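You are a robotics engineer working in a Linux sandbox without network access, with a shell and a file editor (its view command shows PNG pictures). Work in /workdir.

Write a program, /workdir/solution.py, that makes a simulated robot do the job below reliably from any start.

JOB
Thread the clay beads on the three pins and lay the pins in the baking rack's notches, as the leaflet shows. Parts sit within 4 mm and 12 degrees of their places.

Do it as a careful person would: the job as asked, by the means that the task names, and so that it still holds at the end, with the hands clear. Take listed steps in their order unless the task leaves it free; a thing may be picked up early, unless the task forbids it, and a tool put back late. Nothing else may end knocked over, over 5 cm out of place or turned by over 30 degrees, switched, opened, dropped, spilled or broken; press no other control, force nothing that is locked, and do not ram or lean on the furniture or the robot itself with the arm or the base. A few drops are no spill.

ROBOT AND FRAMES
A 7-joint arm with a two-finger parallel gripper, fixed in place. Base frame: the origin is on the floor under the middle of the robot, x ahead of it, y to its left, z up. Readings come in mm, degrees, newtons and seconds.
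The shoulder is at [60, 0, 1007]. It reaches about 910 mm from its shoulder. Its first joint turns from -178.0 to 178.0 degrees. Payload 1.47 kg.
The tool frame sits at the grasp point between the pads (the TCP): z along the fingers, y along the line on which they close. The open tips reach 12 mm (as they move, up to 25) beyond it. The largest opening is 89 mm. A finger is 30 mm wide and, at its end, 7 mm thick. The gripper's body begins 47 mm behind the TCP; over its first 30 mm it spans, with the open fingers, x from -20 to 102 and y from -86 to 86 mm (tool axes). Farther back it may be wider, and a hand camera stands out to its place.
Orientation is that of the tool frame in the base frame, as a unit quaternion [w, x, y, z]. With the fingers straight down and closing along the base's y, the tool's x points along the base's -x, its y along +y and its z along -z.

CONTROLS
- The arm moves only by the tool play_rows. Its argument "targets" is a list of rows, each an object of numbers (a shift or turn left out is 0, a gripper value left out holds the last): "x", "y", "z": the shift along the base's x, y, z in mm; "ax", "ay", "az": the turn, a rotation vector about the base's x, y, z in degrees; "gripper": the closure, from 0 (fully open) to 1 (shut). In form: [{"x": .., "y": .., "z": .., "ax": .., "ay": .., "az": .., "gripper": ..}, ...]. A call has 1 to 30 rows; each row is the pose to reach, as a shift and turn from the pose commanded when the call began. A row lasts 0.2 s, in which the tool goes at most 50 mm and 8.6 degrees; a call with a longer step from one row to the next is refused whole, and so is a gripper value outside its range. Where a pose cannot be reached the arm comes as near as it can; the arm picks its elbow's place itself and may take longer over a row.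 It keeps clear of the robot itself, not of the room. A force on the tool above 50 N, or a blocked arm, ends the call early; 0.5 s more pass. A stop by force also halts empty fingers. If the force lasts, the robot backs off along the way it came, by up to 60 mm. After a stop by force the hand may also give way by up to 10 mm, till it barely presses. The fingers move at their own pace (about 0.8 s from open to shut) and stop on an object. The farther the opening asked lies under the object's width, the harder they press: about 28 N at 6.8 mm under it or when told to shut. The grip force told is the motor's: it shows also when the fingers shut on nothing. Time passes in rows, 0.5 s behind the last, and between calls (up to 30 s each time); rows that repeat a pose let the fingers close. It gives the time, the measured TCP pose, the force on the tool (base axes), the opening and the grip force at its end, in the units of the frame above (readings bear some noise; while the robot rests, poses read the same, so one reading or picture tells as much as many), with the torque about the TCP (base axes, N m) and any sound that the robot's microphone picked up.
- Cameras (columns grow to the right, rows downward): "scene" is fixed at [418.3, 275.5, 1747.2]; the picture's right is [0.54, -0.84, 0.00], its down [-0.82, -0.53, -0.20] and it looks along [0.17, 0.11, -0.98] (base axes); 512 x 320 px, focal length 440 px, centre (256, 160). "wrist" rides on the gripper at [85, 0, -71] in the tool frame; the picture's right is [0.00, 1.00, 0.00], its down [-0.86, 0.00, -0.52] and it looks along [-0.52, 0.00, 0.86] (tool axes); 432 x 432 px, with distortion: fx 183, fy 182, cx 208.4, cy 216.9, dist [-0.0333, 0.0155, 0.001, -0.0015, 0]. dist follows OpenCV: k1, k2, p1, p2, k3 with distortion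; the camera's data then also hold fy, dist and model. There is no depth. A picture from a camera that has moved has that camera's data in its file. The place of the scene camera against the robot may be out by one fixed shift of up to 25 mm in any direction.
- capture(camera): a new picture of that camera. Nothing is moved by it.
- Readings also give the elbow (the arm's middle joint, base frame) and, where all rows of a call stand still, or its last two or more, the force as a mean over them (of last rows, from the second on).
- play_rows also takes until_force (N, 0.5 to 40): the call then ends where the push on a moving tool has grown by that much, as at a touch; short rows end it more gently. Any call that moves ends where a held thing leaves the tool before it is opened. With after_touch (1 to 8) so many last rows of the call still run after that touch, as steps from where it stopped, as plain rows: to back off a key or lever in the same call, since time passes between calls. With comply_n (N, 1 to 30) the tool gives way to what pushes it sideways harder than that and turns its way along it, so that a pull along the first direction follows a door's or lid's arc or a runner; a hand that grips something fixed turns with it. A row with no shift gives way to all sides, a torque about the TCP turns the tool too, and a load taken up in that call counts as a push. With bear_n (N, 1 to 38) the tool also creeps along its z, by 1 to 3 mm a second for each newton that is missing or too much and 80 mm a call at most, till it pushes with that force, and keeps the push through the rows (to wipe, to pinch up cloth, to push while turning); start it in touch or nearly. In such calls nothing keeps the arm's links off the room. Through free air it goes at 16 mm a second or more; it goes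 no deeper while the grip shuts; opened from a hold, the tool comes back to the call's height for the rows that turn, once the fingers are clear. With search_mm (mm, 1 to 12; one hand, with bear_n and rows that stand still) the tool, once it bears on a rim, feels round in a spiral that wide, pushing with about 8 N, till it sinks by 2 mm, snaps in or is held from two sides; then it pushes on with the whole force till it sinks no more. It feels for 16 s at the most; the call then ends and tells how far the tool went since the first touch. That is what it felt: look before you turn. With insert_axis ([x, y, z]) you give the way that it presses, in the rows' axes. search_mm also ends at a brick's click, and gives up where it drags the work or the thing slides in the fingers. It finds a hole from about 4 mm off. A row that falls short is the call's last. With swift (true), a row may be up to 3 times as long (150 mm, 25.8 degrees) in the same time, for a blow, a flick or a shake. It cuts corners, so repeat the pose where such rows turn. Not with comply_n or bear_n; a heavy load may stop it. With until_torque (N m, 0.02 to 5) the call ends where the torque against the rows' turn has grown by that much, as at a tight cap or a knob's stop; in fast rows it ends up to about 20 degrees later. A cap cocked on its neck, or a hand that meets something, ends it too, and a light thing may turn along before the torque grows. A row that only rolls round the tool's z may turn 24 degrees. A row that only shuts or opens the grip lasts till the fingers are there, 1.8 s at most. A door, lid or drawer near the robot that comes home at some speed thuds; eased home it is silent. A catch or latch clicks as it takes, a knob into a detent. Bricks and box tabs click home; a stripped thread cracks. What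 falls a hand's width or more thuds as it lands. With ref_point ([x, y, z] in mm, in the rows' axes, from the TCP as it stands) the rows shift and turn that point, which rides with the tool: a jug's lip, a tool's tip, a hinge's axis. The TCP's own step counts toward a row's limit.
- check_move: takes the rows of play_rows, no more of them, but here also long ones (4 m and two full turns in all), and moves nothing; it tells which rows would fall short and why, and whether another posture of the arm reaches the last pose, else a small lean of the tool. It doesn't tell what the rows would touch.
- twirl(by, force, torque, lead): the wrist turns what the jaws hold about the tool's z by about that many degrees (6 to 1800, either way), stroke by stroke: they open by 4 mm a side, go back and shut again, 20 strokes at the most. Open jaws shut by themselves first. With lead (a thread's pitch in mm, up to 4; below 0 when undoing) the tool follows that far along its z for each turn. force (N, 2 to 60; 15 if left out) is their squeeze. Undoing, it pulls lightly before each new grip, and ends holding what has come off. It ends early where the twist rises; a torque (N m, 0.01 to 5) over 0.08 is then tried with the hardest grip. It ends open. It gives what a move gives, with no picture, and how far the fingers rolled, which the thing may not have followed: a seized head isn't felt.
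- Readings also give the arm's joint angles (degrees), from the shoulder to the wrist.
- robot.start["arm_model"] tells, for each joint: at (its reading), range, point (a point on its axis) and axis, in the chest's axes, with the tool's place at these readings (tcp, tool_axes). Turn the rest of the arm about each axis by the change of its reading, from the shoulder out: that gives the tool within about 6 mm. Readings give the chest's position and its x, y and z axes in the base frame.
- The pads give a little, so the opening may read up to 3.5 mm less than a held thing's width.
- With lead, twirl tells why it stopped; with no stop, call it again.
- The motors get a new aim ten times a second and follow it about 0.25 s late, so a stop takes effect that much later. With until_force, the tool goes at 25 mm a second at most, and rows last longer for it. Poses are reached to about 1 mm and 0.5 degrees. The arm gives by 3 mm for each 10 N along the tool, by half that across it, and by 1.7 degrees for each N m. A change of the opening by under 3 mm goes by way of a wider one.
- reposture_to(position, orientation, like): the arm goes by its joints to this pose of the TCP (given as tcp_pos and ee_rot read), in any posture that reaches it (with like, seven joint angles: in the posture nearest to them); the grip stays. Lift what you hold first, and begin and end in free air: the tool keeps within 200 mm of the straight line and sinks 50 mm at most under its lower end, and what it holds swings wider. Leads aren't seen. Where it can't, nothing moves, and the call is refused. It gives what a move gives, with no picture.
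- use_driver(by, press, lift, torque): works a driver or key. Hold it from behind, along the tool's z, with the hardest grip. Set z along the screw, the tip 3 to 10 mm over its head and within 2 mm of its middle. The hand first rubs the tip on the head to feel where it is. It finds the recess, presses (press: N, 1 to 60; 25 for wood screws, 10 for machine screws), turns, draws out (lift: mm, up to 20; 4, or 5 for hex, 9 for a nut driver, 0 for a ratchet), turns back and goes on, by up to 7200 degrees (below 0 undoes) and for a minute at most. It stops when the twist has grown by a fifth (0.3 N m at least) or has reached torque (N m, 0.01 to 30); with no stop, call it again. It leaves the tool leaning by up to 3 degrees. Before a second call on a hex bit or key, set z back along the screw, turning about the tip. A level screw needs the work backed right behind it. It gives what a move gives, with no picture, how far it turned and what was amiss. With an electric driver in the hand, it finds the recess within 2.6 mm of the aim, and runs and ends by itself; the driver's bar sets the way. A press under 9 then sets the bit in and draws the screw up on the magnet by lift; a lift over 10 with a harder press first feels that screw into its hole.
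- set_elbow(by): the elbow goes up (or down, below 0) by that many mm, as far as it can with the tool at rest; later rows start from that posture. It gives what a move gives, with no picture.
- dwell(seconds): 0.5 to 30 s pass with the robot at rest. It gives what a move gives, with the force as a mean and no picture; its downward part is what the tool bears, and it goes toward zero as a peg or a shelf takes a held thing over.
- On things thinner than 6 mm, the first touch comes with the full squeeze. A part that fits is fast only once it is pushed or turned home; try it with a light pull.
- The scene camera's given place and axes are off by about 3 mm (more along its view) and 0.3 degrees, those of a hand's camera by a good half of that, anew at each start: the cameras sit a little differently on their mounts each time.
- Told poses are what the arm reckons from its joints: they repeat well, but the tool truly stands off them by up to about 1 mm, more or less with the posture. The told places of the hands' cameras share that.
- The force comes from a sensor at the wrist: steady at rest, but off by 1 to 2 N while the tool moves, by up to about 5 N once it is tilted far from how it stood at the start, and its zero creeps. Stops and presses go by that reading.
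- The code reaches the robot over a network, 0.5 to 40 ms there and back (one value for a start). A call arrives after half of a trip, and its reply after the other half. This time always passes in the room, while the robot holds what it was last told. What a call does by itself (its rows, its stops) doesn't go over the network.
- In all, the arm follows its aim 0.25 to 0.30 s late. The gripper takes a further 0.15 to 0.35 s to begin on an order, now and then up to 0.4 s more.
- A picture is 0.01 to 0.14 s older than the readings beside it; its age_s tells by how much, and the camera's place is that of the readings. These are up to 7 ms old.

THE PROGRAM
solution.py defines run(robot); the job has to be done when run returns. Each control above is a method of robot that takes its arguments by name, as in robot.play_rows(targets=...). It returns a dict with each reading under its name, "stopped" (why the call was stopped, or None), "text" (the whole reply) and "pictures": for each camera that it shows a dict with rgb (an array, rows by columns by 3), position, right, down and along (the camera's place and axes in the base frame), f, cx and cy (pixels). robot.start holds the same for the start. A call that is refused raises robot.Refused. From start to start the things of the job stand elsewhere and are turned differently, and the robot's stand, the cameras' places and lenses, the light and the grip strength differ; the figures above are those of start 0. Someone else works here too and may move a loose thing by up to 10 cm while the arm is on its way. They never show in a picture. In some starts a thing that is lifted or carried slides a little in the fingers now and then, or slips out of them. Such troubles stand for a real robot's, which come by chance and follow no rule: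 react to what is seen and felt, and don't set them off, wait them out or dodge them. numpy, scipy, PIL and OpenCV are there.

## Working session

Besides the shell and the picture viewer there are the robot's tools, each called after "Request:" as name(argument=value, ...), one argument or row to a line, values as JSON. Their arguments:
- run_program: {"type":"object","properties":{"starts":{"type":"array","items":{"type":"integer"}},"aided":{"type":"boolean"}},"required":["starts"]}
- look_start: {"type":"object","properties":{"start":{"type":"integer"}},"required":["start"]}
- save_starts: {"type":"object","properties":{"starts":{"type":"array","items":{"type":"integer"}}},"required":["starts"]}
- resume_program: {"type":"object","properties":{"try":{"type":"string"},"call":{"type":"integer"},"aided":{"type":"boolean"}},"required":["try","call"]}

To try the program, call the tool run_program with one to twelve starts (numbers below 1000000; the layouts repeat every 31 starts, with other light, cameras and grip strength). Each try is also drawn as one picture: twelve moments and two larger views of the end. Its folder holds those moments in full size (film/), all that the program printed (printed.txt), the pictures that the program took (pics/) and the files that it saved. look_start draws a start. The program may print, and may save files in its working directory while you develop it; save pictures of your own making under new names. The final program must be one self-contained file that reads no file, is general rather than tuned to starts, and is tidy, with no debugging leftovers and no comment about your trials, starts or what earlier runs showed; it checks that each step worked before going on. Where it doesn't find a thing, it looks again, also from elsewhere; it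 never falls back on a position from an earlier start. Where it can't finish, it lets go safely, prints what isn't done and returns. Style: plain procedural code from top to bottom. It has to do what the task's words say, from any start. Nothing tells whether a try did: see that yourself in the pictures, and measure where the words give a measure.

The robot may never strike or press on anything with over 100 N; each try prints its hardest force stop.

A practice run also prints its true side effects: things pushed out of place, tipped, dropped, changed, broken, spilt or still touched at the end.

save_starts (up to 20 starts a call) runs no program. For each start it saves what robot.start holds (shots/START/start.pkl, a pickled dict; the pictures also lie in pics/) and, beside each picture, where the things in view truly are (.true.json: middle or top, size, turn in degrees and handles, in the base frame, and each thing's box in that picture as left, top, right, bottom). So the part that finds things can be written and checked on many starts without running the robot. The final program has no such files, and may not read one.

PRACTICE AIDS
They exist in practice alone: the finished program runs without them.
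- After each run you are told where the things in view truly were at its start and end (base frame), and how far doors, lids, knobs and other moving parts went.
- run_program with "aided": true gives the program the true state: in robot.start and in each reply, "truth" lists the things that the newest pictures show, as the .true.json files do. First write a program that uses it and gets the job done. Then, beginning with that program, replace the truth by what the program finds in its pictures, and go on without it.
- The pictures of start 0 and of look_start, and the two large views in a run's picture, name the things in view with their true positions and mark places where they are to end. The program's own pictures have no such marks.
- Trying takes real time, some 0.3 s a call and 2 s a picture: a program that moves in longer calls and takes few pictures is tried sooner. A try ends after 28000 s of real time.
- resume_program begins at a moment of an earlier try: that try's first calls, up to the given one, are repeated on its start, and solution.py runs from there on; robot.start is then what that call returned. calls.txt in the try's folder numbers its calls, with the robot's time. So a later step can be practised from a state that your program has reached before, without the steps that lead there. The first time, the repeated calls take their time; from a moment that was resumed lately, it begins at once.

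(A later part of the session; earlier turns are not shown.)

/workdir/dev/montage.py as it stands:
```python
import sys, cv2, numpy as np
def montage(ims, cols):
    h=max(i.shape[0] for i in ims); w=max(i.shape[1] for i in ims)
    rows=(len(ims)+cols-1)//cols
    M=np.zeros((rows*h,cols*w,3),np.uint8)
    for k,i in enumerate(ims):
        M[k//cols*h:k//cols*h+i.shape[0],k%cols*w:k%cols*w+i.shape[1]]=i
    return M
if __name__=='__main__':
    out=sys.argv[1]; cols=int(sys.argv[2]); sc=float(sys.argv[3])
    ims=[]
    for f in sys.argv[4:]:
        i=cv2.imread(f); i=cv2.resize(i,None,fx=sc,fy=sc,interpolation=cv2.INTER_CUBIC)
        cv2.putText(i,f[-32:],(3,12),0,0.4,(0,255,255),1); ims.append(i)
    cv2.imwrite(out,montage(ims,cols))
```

View /workdir/view/m2.png

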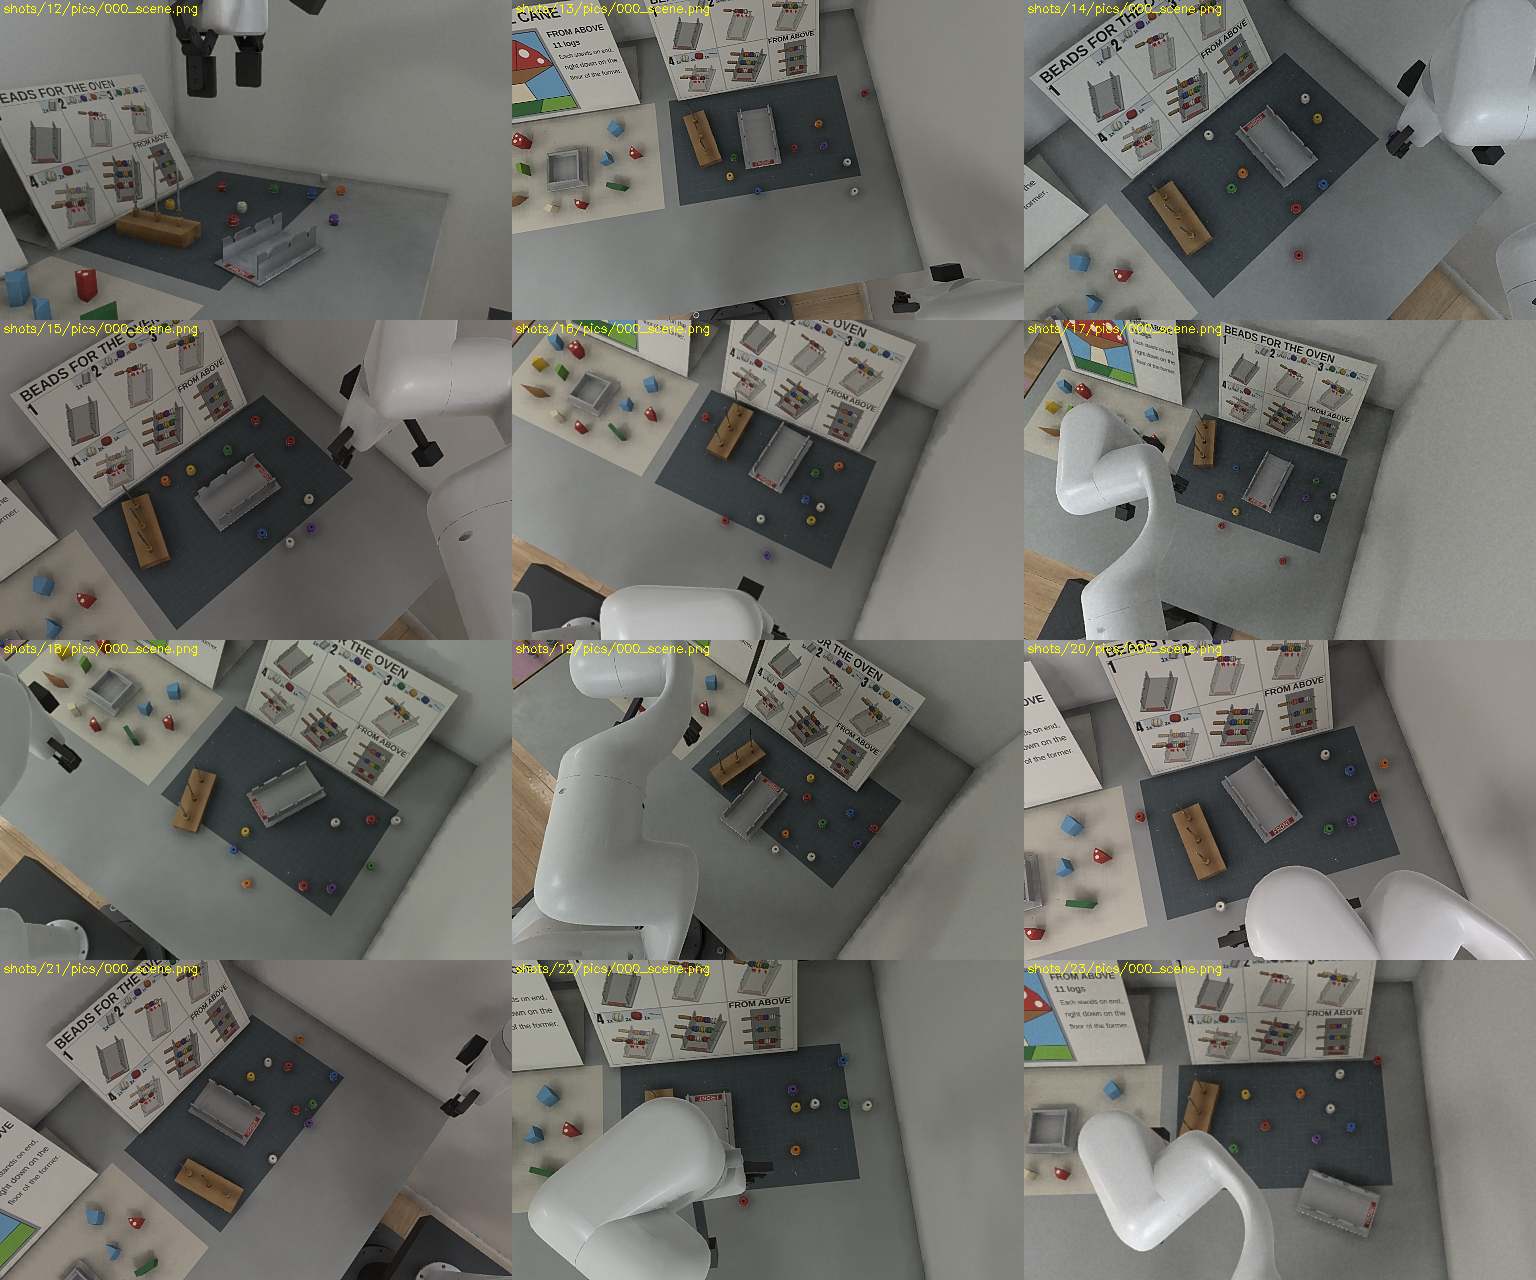

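View /workdir/view/m3.png

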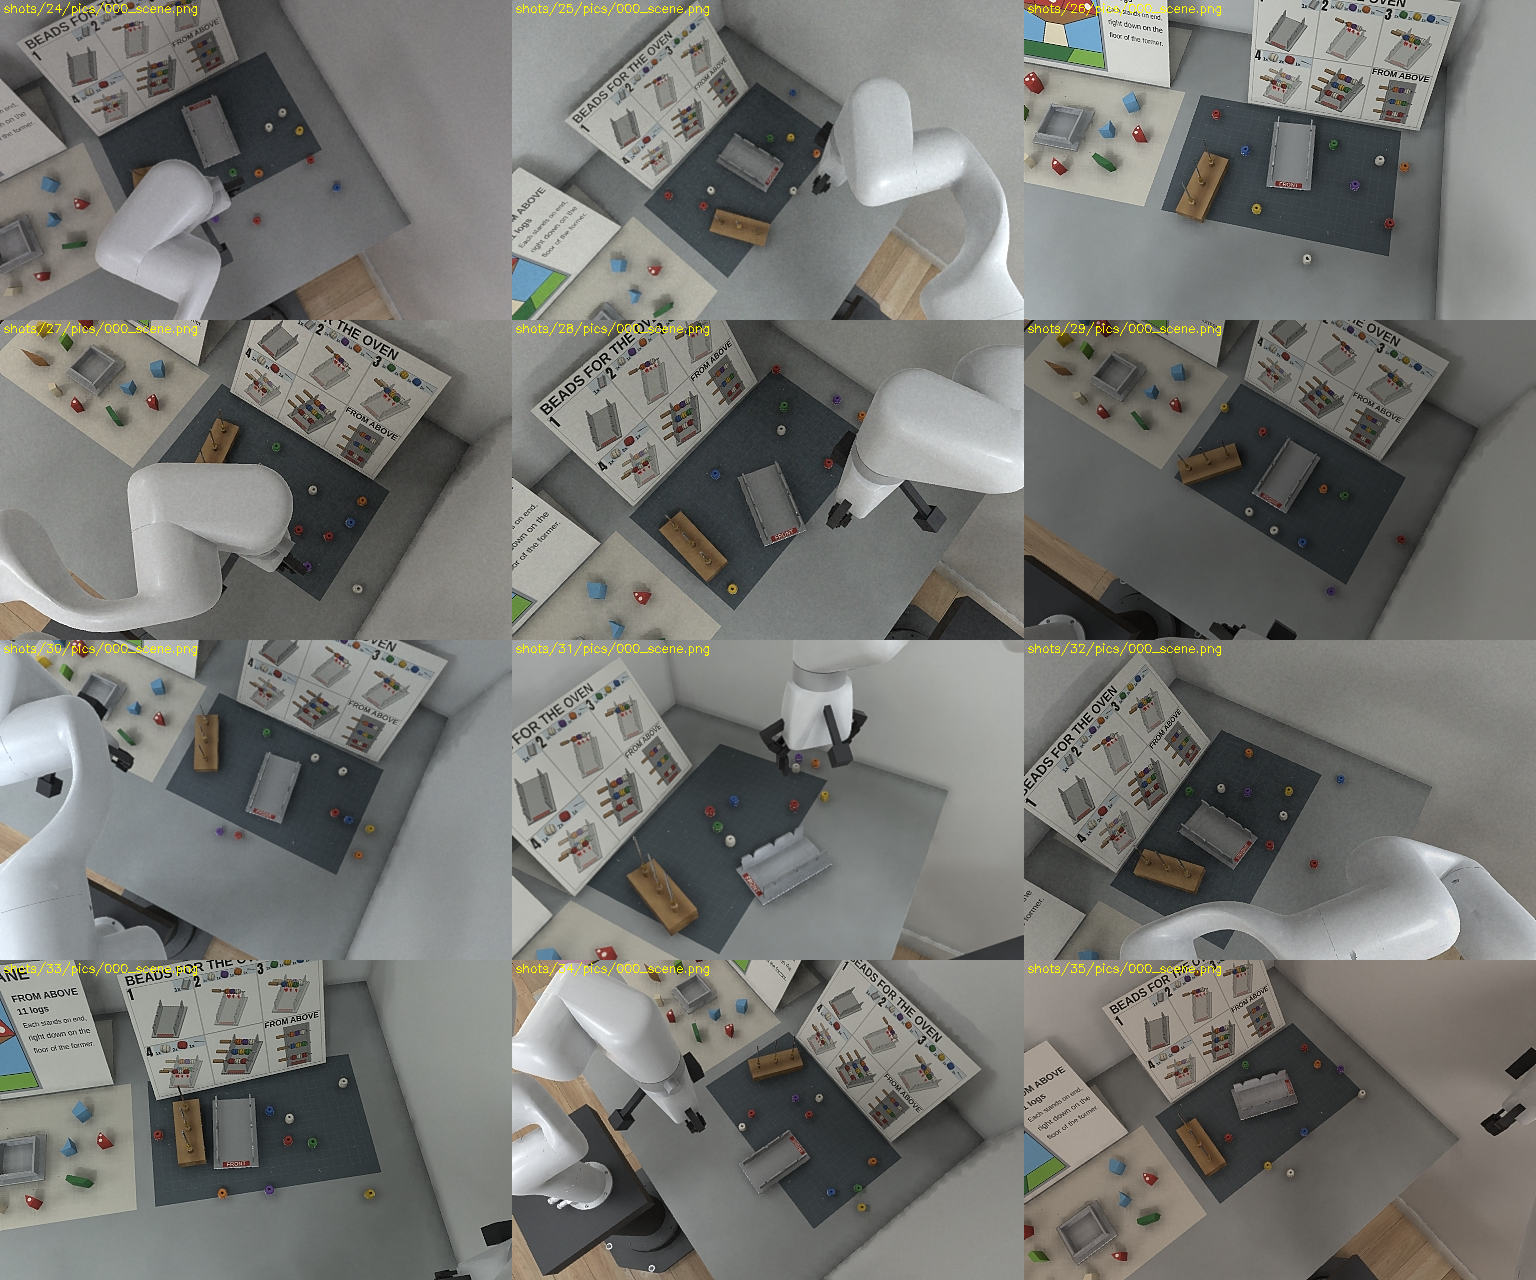

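```bash
cd /workdir; cat > dev/base.py <<'E'
import numpy as np, cv2, pickle, json
from scipy.spatial.transform import Rotation as Rot
UP=np.array([0,0,1.])
def unit(v):
    v=np.asarray(v,float); return v/np.linalg.norm(v)
def pose(r):
    w,x,y,z=r['ee_rot']; return np.array(r['tcp_pos'],float), Rot.from_quat([x,y,z,w]).as_matrix()
def frame(az,lean):
    "tool z leans by lean from straight down toward azimuth az; camera on the far side for lean=0 reversed"
    return Rot.from_euler('z',az,degrees=True).as_matrix()@Rot.from_euler('y',-lean,degrees=True).as_matrix()@np.diag([-1.,1,-1])
S={}
def go(robot,p,R,grip=None,step=35,turn=7,**kw):
    p0,R0=pose(S['r']); d=np.asarray(p,float)-p0; rv=Rot.from_matrix(R@R0.T).as_rotvec(degrees=True)
    n=int(max(1,np.ceil(np.linalg.norm(d)/step),np.ceil(np.linalg.norm(rv)/turn)))
    if n>28:
        go(robot,p0+d/2,Rot.from_rotvec(rv/2,degrees=True).as_matrix()@R0,grip,step,turn,**kw); return go(robot,p,R,grip,step,turn,**kw)
    rows=[]
    for i in range(1,n+1):
        row=dict(zip(('x','y','z','ax','ay','az'),map(float,np.r_[d,rv]*i/n)))
        if grip is not None: row['gripper']=grip
        rows.append(row)
    S['r']=robot.play_rows(targets=rows,**kw)
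    p1,R1=pose(S['r'])
    print('go',np.round(p,1),'err',np.round(p1-p,1),np.round(Rot.from_matrix(R1@R.T).as_rotvec(degrees=True),1),S['r']['stopped'],S['r']['joint angles'],S['r']['contact_force'],S['r']['width'],S['r']['time_s'])
    return S['r']
CAM=np.array([85,0,-71.])
def look(robot,target,dist,az,pitch):
    "camera looks at target from dist, along azimuth az, pitch from straight down"
    R=frame(az,pitch-31.2)
    al=R@np.array([-.518,0,.855])
    go(robot,np.asarray(target)-al*dist-R@CAM,R)
    return robot.capture(camera='wrist')
E
cat dev/base.py > solution.py; cat >> solution.py <<'E'
def run(robot):
    S['r']=robot.start
    print(robot.start['truth'])
    p,R=pose(S['r'])
    r=go(robot,[450,-250,1050],frame(0,0))
    print(r['text']); print(r.keys(), r['pictures'].keys())
    r=robot.capture(camera='wrist'); print(r['text'],r.keys())
    r=robot.check_move(targets=[dict(x=600)]); print(r)
    look(robot,[870,-330,850],230,0,60)
    look(robot,[870,-260,850],190,0,60)
    look(robot,[850,-400,810],170,0,55)
    look(robot,[850,-280,810],170,0,55)
    go(robot,[550,-270,980],frame(0,0))
    look(robot,[619,-270,763],190,0,20)
    go(robot,[550,-270,980],frame(0,0))
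    go(robot,[600,-300,950],frame(90,20))
    look(robot,[619,-270,763],170,83,40)
    go(robot,[667,-300,950],frame(90,20))
    look(robot,[667,-135,820],200,100,50)
    go(robot,[550,-300,950],frame(0,0))
    go(robot,[492,-302,800],frame(0,0))
    robot.capture(camera='wrist')
    go(robot,[492,-302,770],frame(0,0),grip=0.5)
    robot.capture(camera='wrist')
    go(robot,[492,-302,900],frame(0,0))
E
```

```text
(no output)
```

Request:
run_program(
  starts=[1],
  aided=true,
)

```text
start 1: the program ran to its end; ended at 33 s after 27 calls; force stops 0; side effects: none; picture: runs/004_start1/film.png
truly, at the start (base frame, mm): steel baking rack middle [619.0, -270.0, 763.0], turned -97.0 degrees; baking pin middle [617.0, -144.0, 818.0], turned -80.0 degrees; red clay bead middle [492.0, -302.0, 750.0], turned -164.0 degrees; white clay bead middle [677.0, -382.0, 750.0], turned 3.0 degrees; red clay bead middle [378.0, -309.0, 750.0], turned 95.0 degrees; baking pin middle [667.0, -135.0, 818.0], turned -80.0 degrees; blue clay bead middle [416.0, -548.0, 750.0], turned -122.0 degrees; yellow clay bead middle [520.0, -455.0, 750.0], turned -159.0 degrees; green clay bead middle [744.0, -336.0, 750.0], turned -97.0 degrees; baking pin middle [716.0, -126.0, 818.0], turned -80.0 degrees; orange clay bead middle [667.0, -508.0, 750.0], turned 27.0 degrees; purple clay bead middle [611.0, -403.0, 750.0], turned 48.0 degrees; white clay bead middle [500.0, -387.0, 750.0], turned 2.0 degrees
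truly, at the end (base frame, mm): steel baking rack middle [619.0, -270.0, 763.0], turned -97.0 degrees; baking pin middle [617.0, -144.0, 818.0], turned -80.0 degrees; red clay bead middle [492.0, -302.0, 750.0], turned -164.0 degrees; white clay bead middle [677.0, -382.0, 750.0], turned 3.0 degrees; red clay bead middle [378.0, -309.0, 750.0], turned 95.0 degrees; baking pin middle [667.0, -135.0, 818.0], turned -80.0 degrees; blue clay bead middle [416.0, -548.0, 750.0], turned -122.0 degrees; yellow clay bead middle [520.0, -455.0, 750.0], turned -159.0 degrees; green clay bead middle [744.0, -336.0, 750.0], turned -97.0 degrees; baking pin middle [716.0, -126.0, 818.0], turned -80.0 degrees; orange clay bead middle [667.0, -508.0, 750.0], turned 27.0 degrees; purple clay bead middle [611.0, -403.0, 750.0], turned 48.0 degrees; white clay bead middle [500.0, -387.0, 750.0], turned 2.0 degrees; drilled pin block middle [667.0, -135.0, 754.0], turned -80.0 degrees; bead leaflet middle [876.0, -285.0, 873.0], turned -90.0 degrees; medium red clay log middle [625.0, 58.0, 760.0], turned 40.0 degrees
 clay bead', 'centre': [611.0, -403.0, 750.0], 'size': [21.0, 20.0, 20.0], 'yaw': 48.0, 'tilt': 0, 'foot_top_z': [740.0, 760.0]}, {'name': 'white clay bead', 'centre': [500.0, -387.0, 750.0], 'size': [21.0, 20.0, 20.0], 'yaw': 2.0, 'tilt': 0, 'foot_top_z': [740.0, 760.0]}, {'name': 'drilled pin block', 'centre': [667.0, -135.0, 754.0], 'size': [60.0, 150.0, 28.0], 'yaw': -80.0, 'tilt': 0, 'foot_top_z': [740.0, 768.0]}], 'pictures': {}}
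go [ 779.6 -330.   943.7] err [-1.  -0.9 -0.4] [ 0.1  0.2 -0.1] None [-37.4, 54.4, 19.9, 51.6, -3.2, 50.1, 152.5] [-0.7, -0.8, 1.2] 88.8 6.1
go [ 814.2 -260.   923.7] err [ 0.1  0.  -1.3] [-0.1 -0.2 -0.1] None [-29.9, 55.1, 17.1, 54.0, -4.3, 45.0, 159.2] [-0.7, -0.8, 1.4] 88.8 8.0
go [ 817.2 -400.   876.8] err [-2.6 91.  31.4] [ 0.  -3.6 -0.2] None [-27.7, 74.3, 16.3, 19.2, -4.4, 62.1, 154.7] [-0.6, -0.5, 1.0] 88.8 9.8
go [ 817.2 -280.   876.8] err [ 0.6  0.1 -1. ] [ 0.1 -0.1  0.2] None [-25.9, 71.0, 12.7, 29.0, -2.8, 58.5, 156.8] [-0.5, -0.4, 1.2] 88.8 11.6
go [ 550 -270  980] err [-0.6 -0.1 -0.2] [-0.2  0.   0.1] None [-37.3, 16.9, 9.9, 93.6, -3.3, 69.6, 153.2] [0.0, -0.1, 0.2] 88.8 14.1
go [ 623.6 -270.   855.3] err [-0.1  0.3 -1.2] [ 0.3  0.2 -0. ] None [-29.3, 46.8, 8.8, 66.0, -10.7, 78.4, 160.5] [0.3, 0.4, -1.0] 88.8 15.8
go [ 550 -270  980] err [-0.2 -0.4  1.1] [-0.3 -0.1  0.1] None [-36.7, 16.9, 9.2, 93.4, -3.0, 69.8, 153.1] [-0.1, 0.0, 0.0] 88.8 17.4
go [ 600 -300  950] err [1.2 0.8 0.2] [-0.1  0.1  0.1] None [-48.0, 44.7, 23.4, 58.2, 1.0, 89.7, 60.4] [0.2, -0.2, -0.3] 88.8 20.8
go [ 617.2 -284.3  836. ] err [-1.1 -1.4 -0.4] [ 0.2  0.2 -0.2] None [-44.2, 42.5, 20.0, 80.2, -5.8, 62.8, 71.4] [0.3, -0.3, 0.2] 88.8 22.1
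go [ 667 -300  950] err [ -9.1   3.4 -21.4] [-2.2 -0.1 -1.7] None [-36.8, 65.4, 22.0, 23.4, -3.8, 100.3, 65.3] [0.6, 0.0, -0.4] 88.8 23.6
go [ 675.7 -184.1  908.7] err [-0.7 -0.6  0.3] [-0.3  0.2  0.4] None [-33.7, 51.0, 22.6, 53.9, -1.2, 86.6, 62.2] [0.4, -0.5, -0.4] 88.8 24.9
go [ 550 -300  950] err [ 0.4  0.4 -0.3] [-0.1 -0.5 -0.2] None [-30.5, 20.6, -1.1, 93.1, 0.6, 65.9, 148.4] [0.1, 0.2, 0.0] 88.8 28.5
go [ 492 -302  800] err [-0.2  0.6  0.4] [-0.2  0.1  0.1] None [-34.5, 23.8, -0.4, 115.0, -0.3, 41.0, 145.3] [-0.2, 0.2, 0.2] 88.8 30.0
go [ 492 -302  770] err [-0.2 -0.1 -0.4] [0.3 0.1 0. ] None [-34.7, 27.7, -0.4, 114.9, 0.8, 37.6, 144.3] [0.1, 0.1, 0.0] 44.0 31.3
go [ 492 -302  900] err [-0.1  0.2 -0.7] [-0.3  0.   0. ] None [-32.8, 14.6, -2.2, 110.2, 0.3, 55.0, 144.8] [0.1, -0.1, -0.1] 44.0 32.6
```

```bash
cd /workdir; ls runs/004_start1 runs/004_start1/pics; cut -c1-900 runs/004_start1/printed.txt | head -30 | tail -29; head -5 runs/004_start1/calls.txt | cut -c1-300
```

```text
runs/004_start1:
calls.txt
film
film.png
pics
printed.txt
solution.py

runs/004_start1/pics:
000_scene.json
000_scene.png
000_wrist.json
000_wrist.png
002_wrist.json
002_wrist.png
006_wrist.json
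006_wrist.png
008_wrist.json
008_wrist.png
010_wrist.json
010_wrist.png
013_wrist.json
013_wrist.png
016_wrist.json
016_wrist.png
021_wrist.json
021_wrist.png
025_wrist.json
025_wrist.png
029_wrist.json
029_wrist.png
031_wrist.json
031_wrist.png
go [ 450 -250 1050] err [0.3 0.4 1.1] [-0.1  0.1  0.1] None [-50.6, -3.3, 17.5, 106.7, 0.9, 76.5, 146.6] [-0.1, 0.0, 0.2] 88.8 2.6
time_s: 2.6
tcp_pos: [450.3, -249.6, 1051.1]
ee_rot: [-0.001, -0.001, 1.0, -0.001]
contact_force: [-0.1, 0.0, 0.2]
wrist_torque: [0.0, -0.02, -0.01]
width: 88.8
gripper_force: 0.1
joint angles: [-50.6, -3.3, 17.5, 106.7, 0.9, 76.5, 146.6]
elbow: [93.0, -16.0, 1302.1]
joints allow a turn about the tool's z of: [30.0, -320.0]
chest position: [-0.1, 0.1, 1007.0]
chest axes: [[1.0, 0.0, 0.0], [0.0, 1.0, 0.0], [0.0, 0.0, 1.0]]
dict_keys(['stopped', 'text', 'time_s', 'tcp_pos', 'ee_rot', 'contact_force', 'wrist_torque', 'width', 'gripper_force', 'joint angles', 'elbow', "joints allow a turn about the tool's z of", 'chest position', 'chest axes', 'truth', 'pictures']) dict_keys([])
taken dict_keys(['stopped', 'text', 'taken', 'truth', 'pictures'])
{'stopped': None, 'text': 'would fall short: row 1 (row 1: the arm is stretched; short by 382.0 mm and 0.0 degrees; no clear posture reaches the last pose from here)', 'would fall short': 'row 1 (row 1: the arm is stretched; short by 382.0 mm and 0.0 degrees; no clear posture reaches the last pose from here)', 'truth': [{'name': 'steel baking rack', 'centre': [619.0, -270.0, 763.0], 'size': [100.0, 170.0, 46.0], 'yaw': -97.0, 'tilt': 0, 'foot_top_z': [740.0, 786.0]}, {'name': 'baking pin', 'centre': [617.0, -144.0, 818.0], 'size': [12.0, 12.0, 136.0], 'yaw': -80.0, 'tilt': 0, 'foot_top_z': [750.0, 886.0]}, {'name': 'red clay bead', 'centre': [492.0, -302.0, 750.0],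 'size': [21.0, 20.0, 20.0], 'yaw': -164.0, 'tilt': 0, 'foot_top_z': [740.0, 760.0]}, {'name': 'white clay bead', 'centre': [677.0, -382.0, 750.0], 'size': [21.0, 20.0, 20.0], 'yaw': 3.0, 'tilt': 0, 'foot_top_z': [740.0, 760.0]
go [ 779.6 -330.   943.7] err [-1.  -0.9 -0.4] [ 0.1  0.2 -0.1] None [-37.4, 54.4, 19.9, 51.6, -3.2, 50.1, 152.5] [-0.7, -0.8, 1.2] 88.8 6.1
go [ 814.2 -260.   923.7] err [ 0.1  0.  -1.3] [-0.1 -0.2 -0.1] None [-29.9, 55.1, 17.1, 54.0, -4.3, 45.0, 159.2] [-0.7, -0.8, 1.4] 88.8 8.0
go [ 817.2 -400.   876.8] err [-2.6 91.  31.4] [ 0.  -3.6 -0.2] None [-27.7, 74.3, 16.3, 19.2, -4.4, 62.1, 154.7] [-0.6, -0.5, 1.0] 88.8 9.8
go [ 817.2 -280.   876.8] err [ 0.6  0.1 -1. ] [ 0.1 -0.1  0.2] None [-25.9, 71.0, 12.7, 29.0, -2.8, 58.5, 156.8] [-0.5, -0.4, 1.2] 88.8 11.6
go [ 550 -270  980] err [-0.6 -0.1 -0.2] [-0.2  0.   0.1] None [-37.3, 16.9, 9.9, 93.6, -3.3, 69.6, 153.2] [0.0, -0.1, 0.2] 88.8 14.1
go [ 623.6 -270.   855.3] err [-0.1  0.3 -1.2] [ 0.3  0.2 -0. ] None [-29.3, 46.8, 8.8, 66.0, -10.7, 78.4, 160.5] [0.3, 0.4, -1.0] 88.8 15.8
go [ 550 -270  980] err [-0.2 -0.4  1.1] [-0.3 -0.1  0.1] None [-36.7, 16.9, 9.2, 93.4, -3.0, 69.8, 153.1] [-0.1, 0.0, 0.0] 88.8 17.4
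go [ 600 -300  950] err [1.2 0.8 0.2] [-0.1  0.1  0.1] None [-48.0, 44.7, 23.4, 58.2, 1.0, 89.7, 60.4] [0.2, -0.2, -0.3] 88.8 20.8
go [ 617.2 -284.3  836. ] err [-1.1 -1.4 -0.4] [ 0.2  0.2 -0.2] None [-44.2, 42.5, 20.0, 80.2, -5.8, 62.8, 71.4] [0.3, -0.3, 0.2] 88.8 22.1
go [ 667 -300  950] err [ -9.1   3.4 -21.4] [-2.2 -0.1 -1.7] None [-36.8, 65.4, 22.0, 23.4, -3.8, 100.3, 65.3] [0.6, 0.0, -0.4] 88.8 23.6
go [ 675.7 -184.1  908.7] err [-0.7 -0.6  0.3] [-0.3  0.2  0.4] None [-33.7, 51.0, 22.6, 53.9, -1.2, 86.6, 62.2] [0.4, -0.5, -0.4] 88.8 24.9
go [ 550 -300  950] err [ 0.4  0.4 -0.3] [-0.1 -0.5 -0.2] None [-30.5, 20.6, -1.1, 93.1, 0.6, 65.9, 148.4] [0.1, 0.2, 0.0] 88.8 28.5
go [ 492 -302  800] err [-0.2  0.6  0.4] [-0.2  0.1  0.1] None [-34.5, 23.8, -0.4, 115.0, -0.3, 41.0, 145.3] [-0.2, 0.2, 0.2] 88.8 30.0
1 2.6 s play_rows
2 2.6 s capture
3 2.6 s check_move
4 6.1 s play_rows
5 6.1 s capture
```

View /workdir/runs/004_start1/film.png

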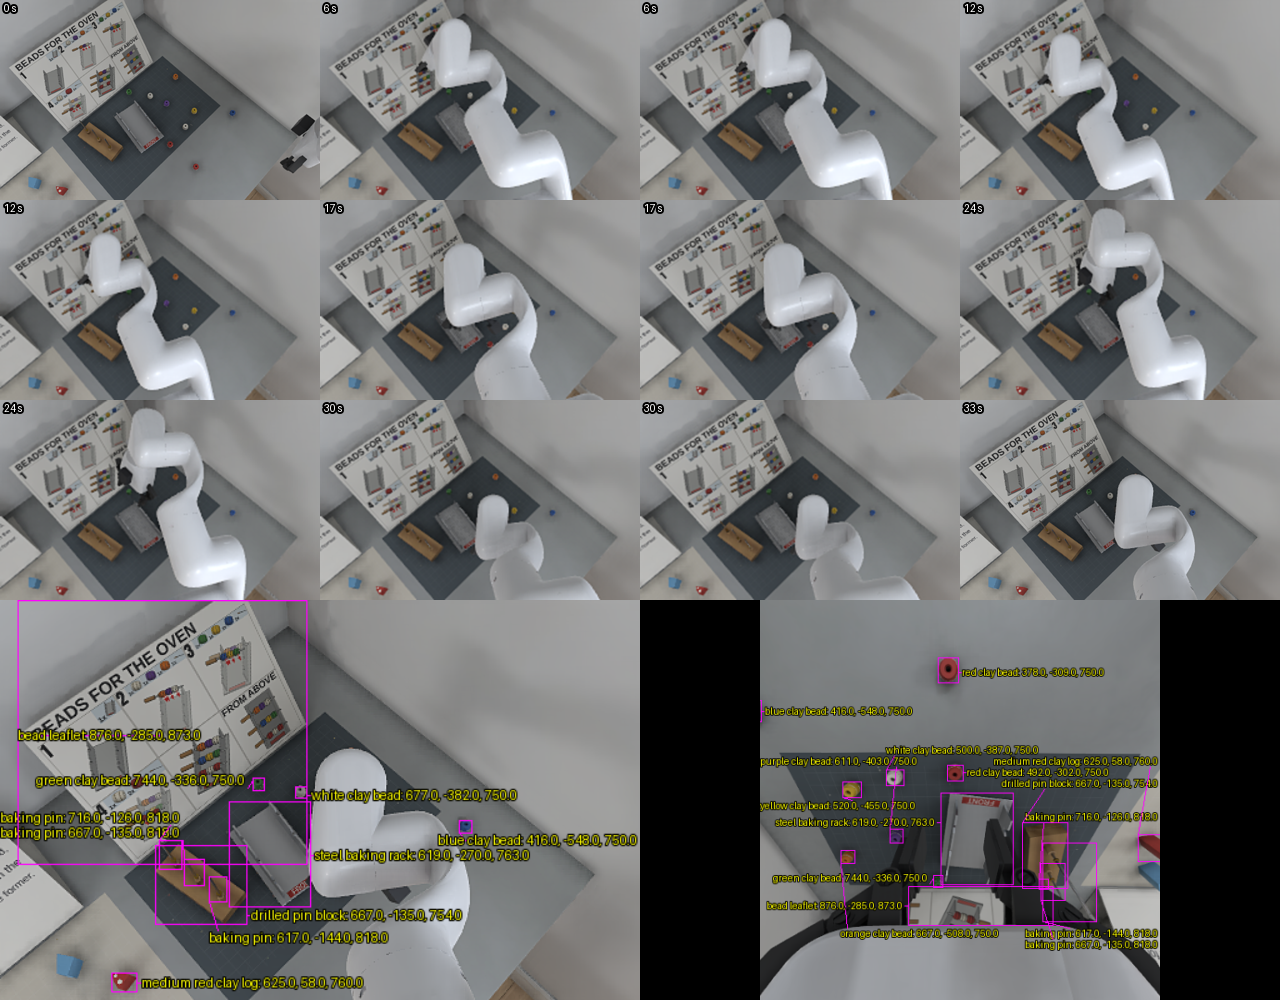

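```bash
cd /workdir; P=runs/004_start1/pics; python3 dev/montage.py view/a.png 2 2 $P/{006,008,010,013}_wrist.png; python3 -c "
import cv2; i=cv2.imread('view/a.png'); cv2.imwrite('view/a.png',i[::-1,::-1])";  python3 dev/montage.py view/b.png 2 2 $P/{016,021,025,031}_wrist.png
```

```text
(no output)
```

View /workdir/view/a.png

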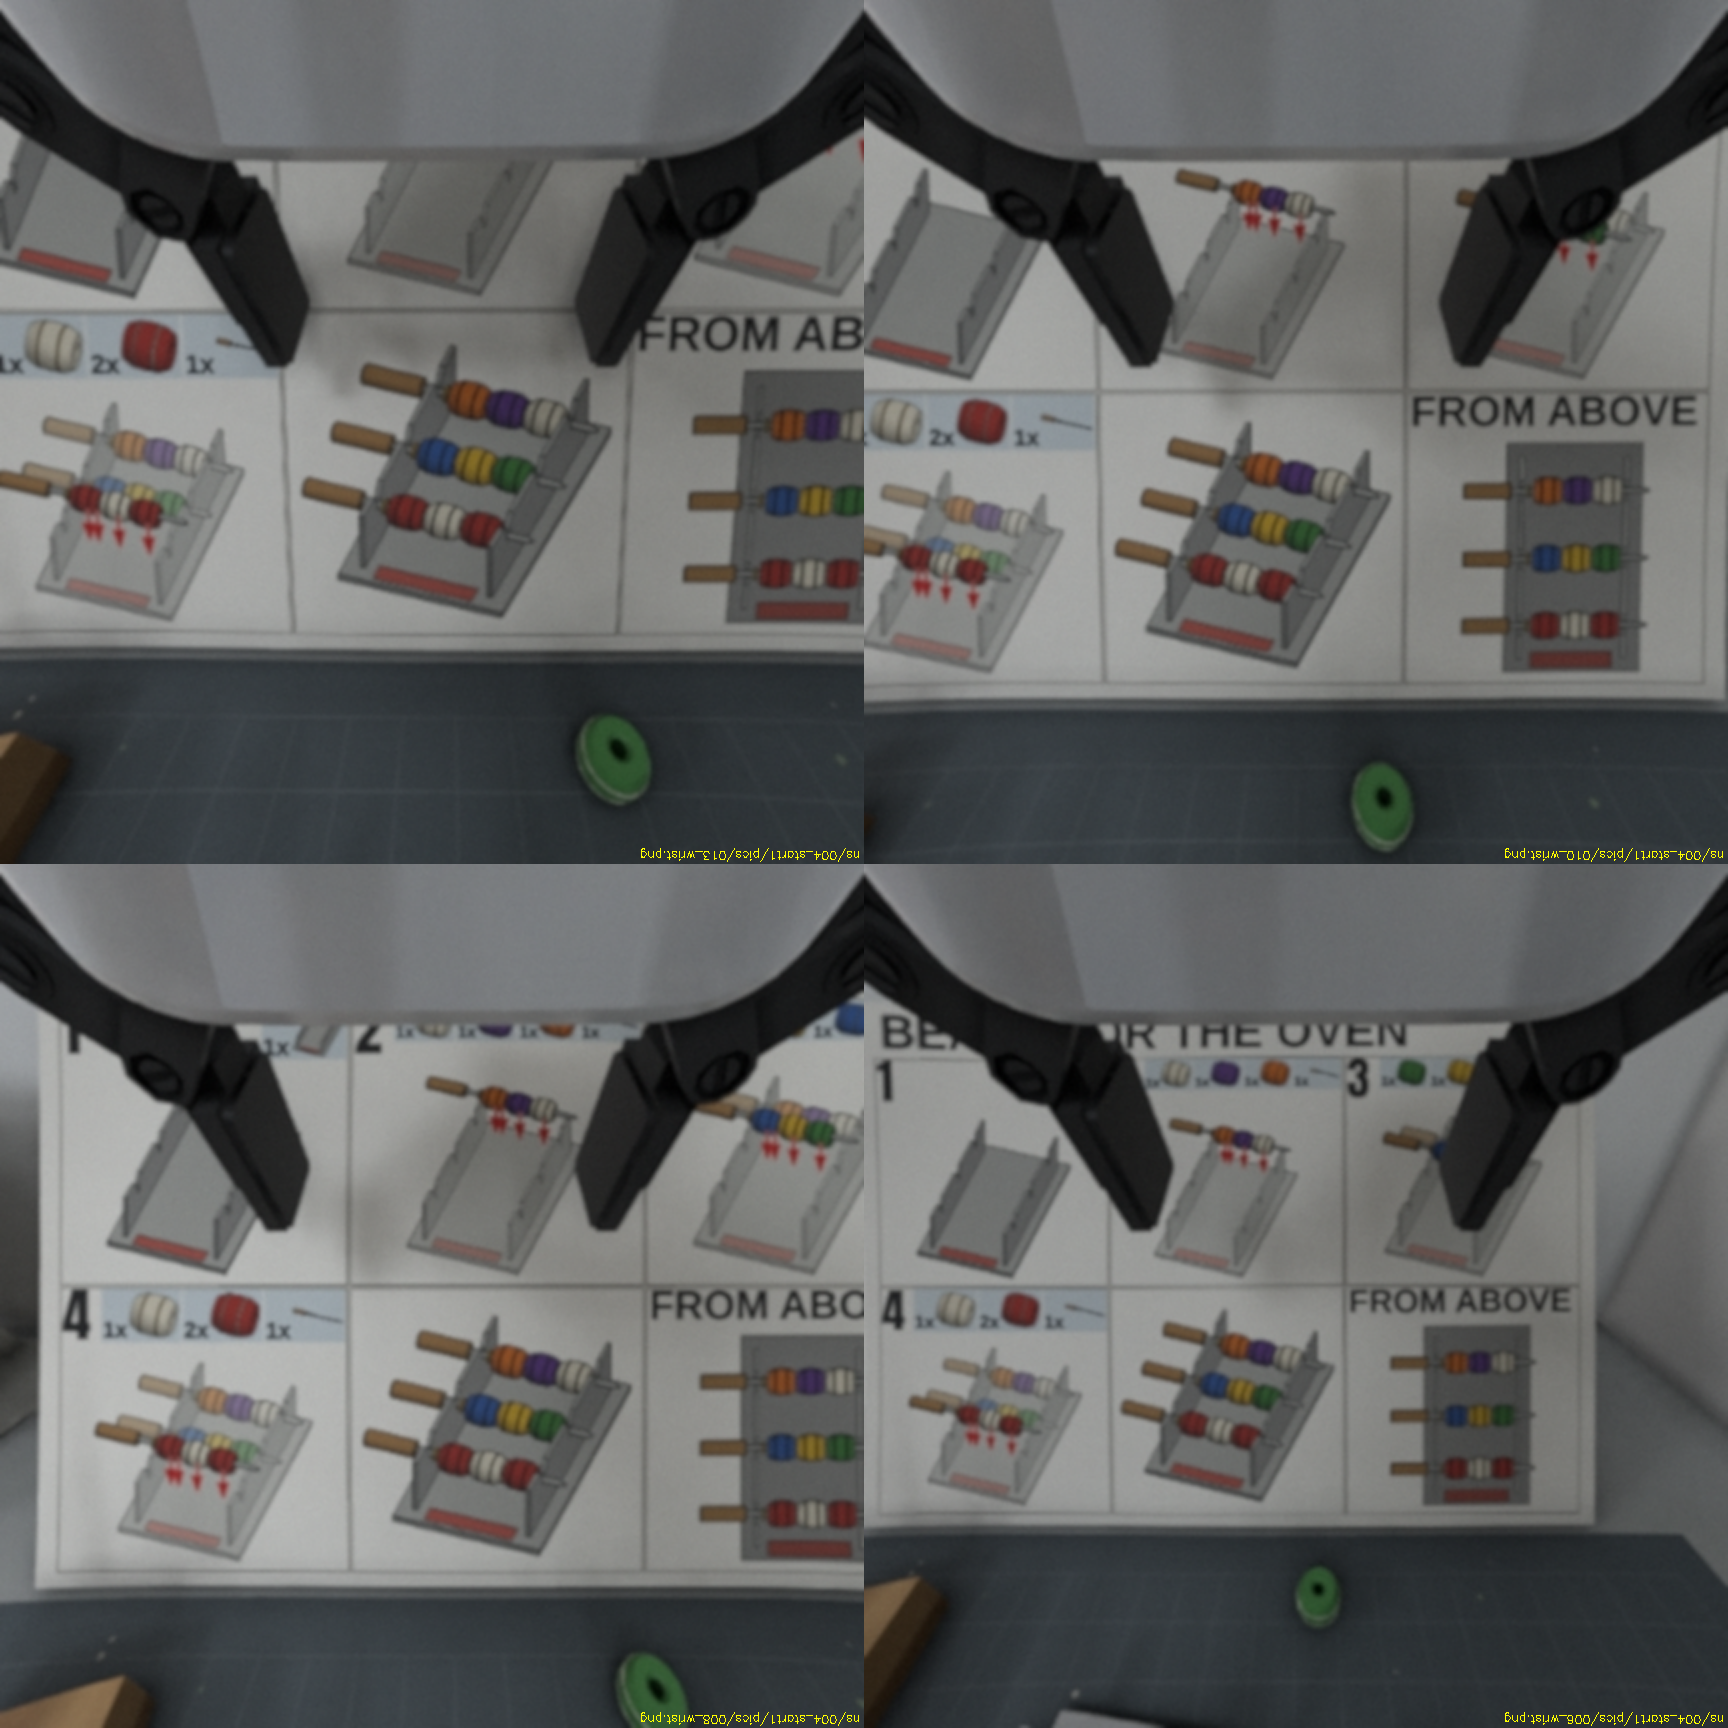

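View /workdir/view/b.png

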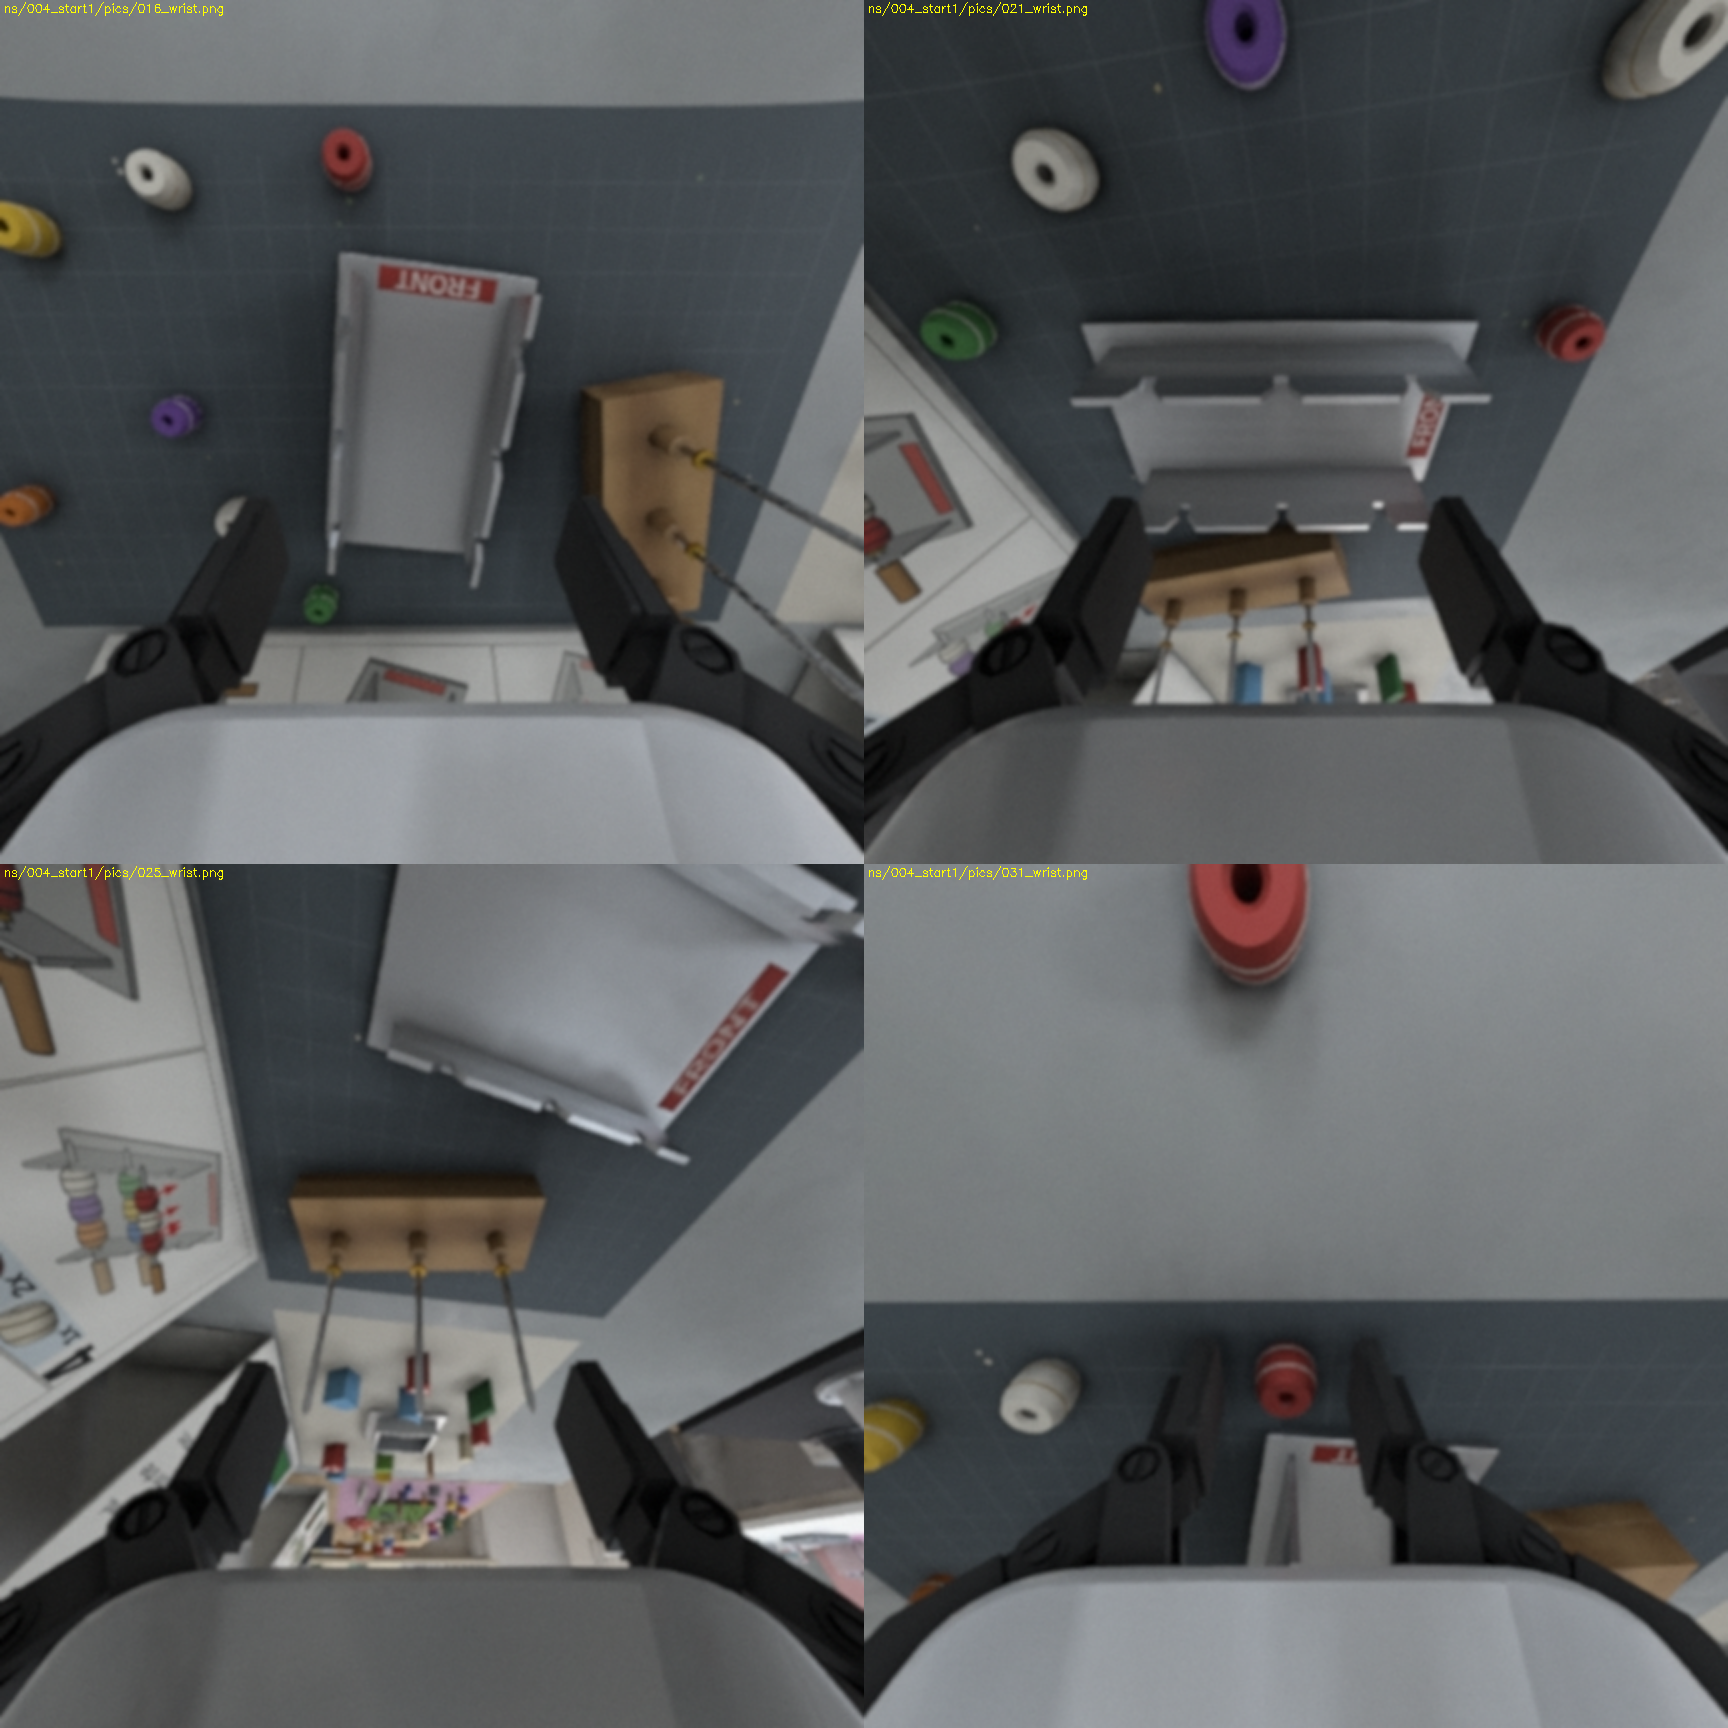

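```bash
cd /workdir; cat > dev/cam.py <<'E'
import numpy as np, cv2, json
def load(f):
    c=json.load(open(f.replace('.png','.json')))
    c['rgb']=cv2.imread(f)[:,:,::-1].copy()
    for k in ('position','right','down','along'): c[k]=np.array(c[k],float)
    return c
def project(c,P):
    d=np.asarray(P,float)-c['position']
    z=d@c['along']; x=d@c['right']/z; y=d@c['down']/z
    if c.get('dist') is not None:
        k1,k2,p1,p2,k3=c['dist']; r2=x*x+y*y; g=1+k1*r2+k2*r2*r2+k3*r2**3
        x,y=x*g+2*p1*x*y+p2*(r2+2*x*x), y*g+p1*(r2+2*y*y)+2*p2*x*y
    return np.stack([c['cx']+c['f']*x,c['cy']+c.get('fy',c['f'])*y],-1)
def ray(c,uv):
    K=np.array([[c['f'],0,c['cx']],[0,c.get('fy',c['f']),c['cy']],[0,0,1.]])
    n=cv2.undistortPointsIter(np.array(uv,float).reshape(-1,1,2),K,np.array(c.get('dist',[0]*5),float),None,None,(3,30,1e-9)).reshape(-1,2)
    d=n[:,:1]*c['right']+n[:,1:]*c['down']+c['along']
    return d/np.linalg.norm(d,axis=1,keepdims=True)
def rect(c,o,u,v,ur,vr,s,grid=10,gain=1.5):
    U,V=np.meshgrid(np.arange(ur[0],ur[1],1/s),np.arange(vr[1],vr[0],-1/s))
    uv=project(c,np.asarray(o)+U[...,None]*np.asarray(u)+V[...,None]*np.asarray(v)).astype(np.float32)
    im=cv2.remap(c['rgb'][:,:,::-1],uv[...,0],uv[...,1],cv2.INTER_CUBIC)
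    im=np.clip(im*float(gain),0,255).astype(np.uint8).copy()
    if grid:
        for a in np.arange(np.ceil(ur[0]/grid)*grid,ur[1],grid):
            x=int(round((a-ur[0])*s)); im[::4,x]=(0,255,255); cv2.putText(im,'%d'%a,(x+1,10),0,.35,(0,255,255))
        for a in np.arange(np.ceil(vr[0]/grid)*grid,vr[1],grid):
            y=min(im.shape[0]-1,int(round((vr[1]-a)*s))); im[y,::4]=(0,255,255); cv2.putText(im,'%d'%a,(1,y-1),0,.35,(0,255,255))
    return im
E
cat > dev/t1.py <<'E'
import sys; sys.path.insert(0,'dev')
from cam import *; from montage import montage
P='runs/004_start1/pics/'
a=np.radians(-97); ex=np.array([np.cos(a),np.sin(a),0]); ey=np.array([-np.sin(a),np.cos(a),0]); ez=np.array([0,0,1.]); o=np.array([619,-270,740.])
c=load(P+'021_wrist.png'); c2=load(P+'016_wrist.png')
ims=[rect(c,o+ex*39,ey,ez,(-100,100),(-10,60),5),rect(c,o-ex*37,ey,ez,(-100,100),(-10,60),5),rect(c2,o+ez*4,ey,ex,(-100,100),(-60,60),5),rect(c2,o+ez*46,ey,ex,(-100,100),(-60,60),5)]
cv2.imwrite('view/a.png',np.vstack(ims))
a=np.radians(10); ex=np.array([np.cos(a),np.sin(a),0])
ims=[rect(load(P+f+'_wrist.png'),[667,-135,740],ex,ez,(-70,70),(10,160),5) for f in ('025','016')]
cv2.imwrite('view/b.png',np.hstack(ims))
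E
python3 dev/t1.py
```

```text
(no output)
```

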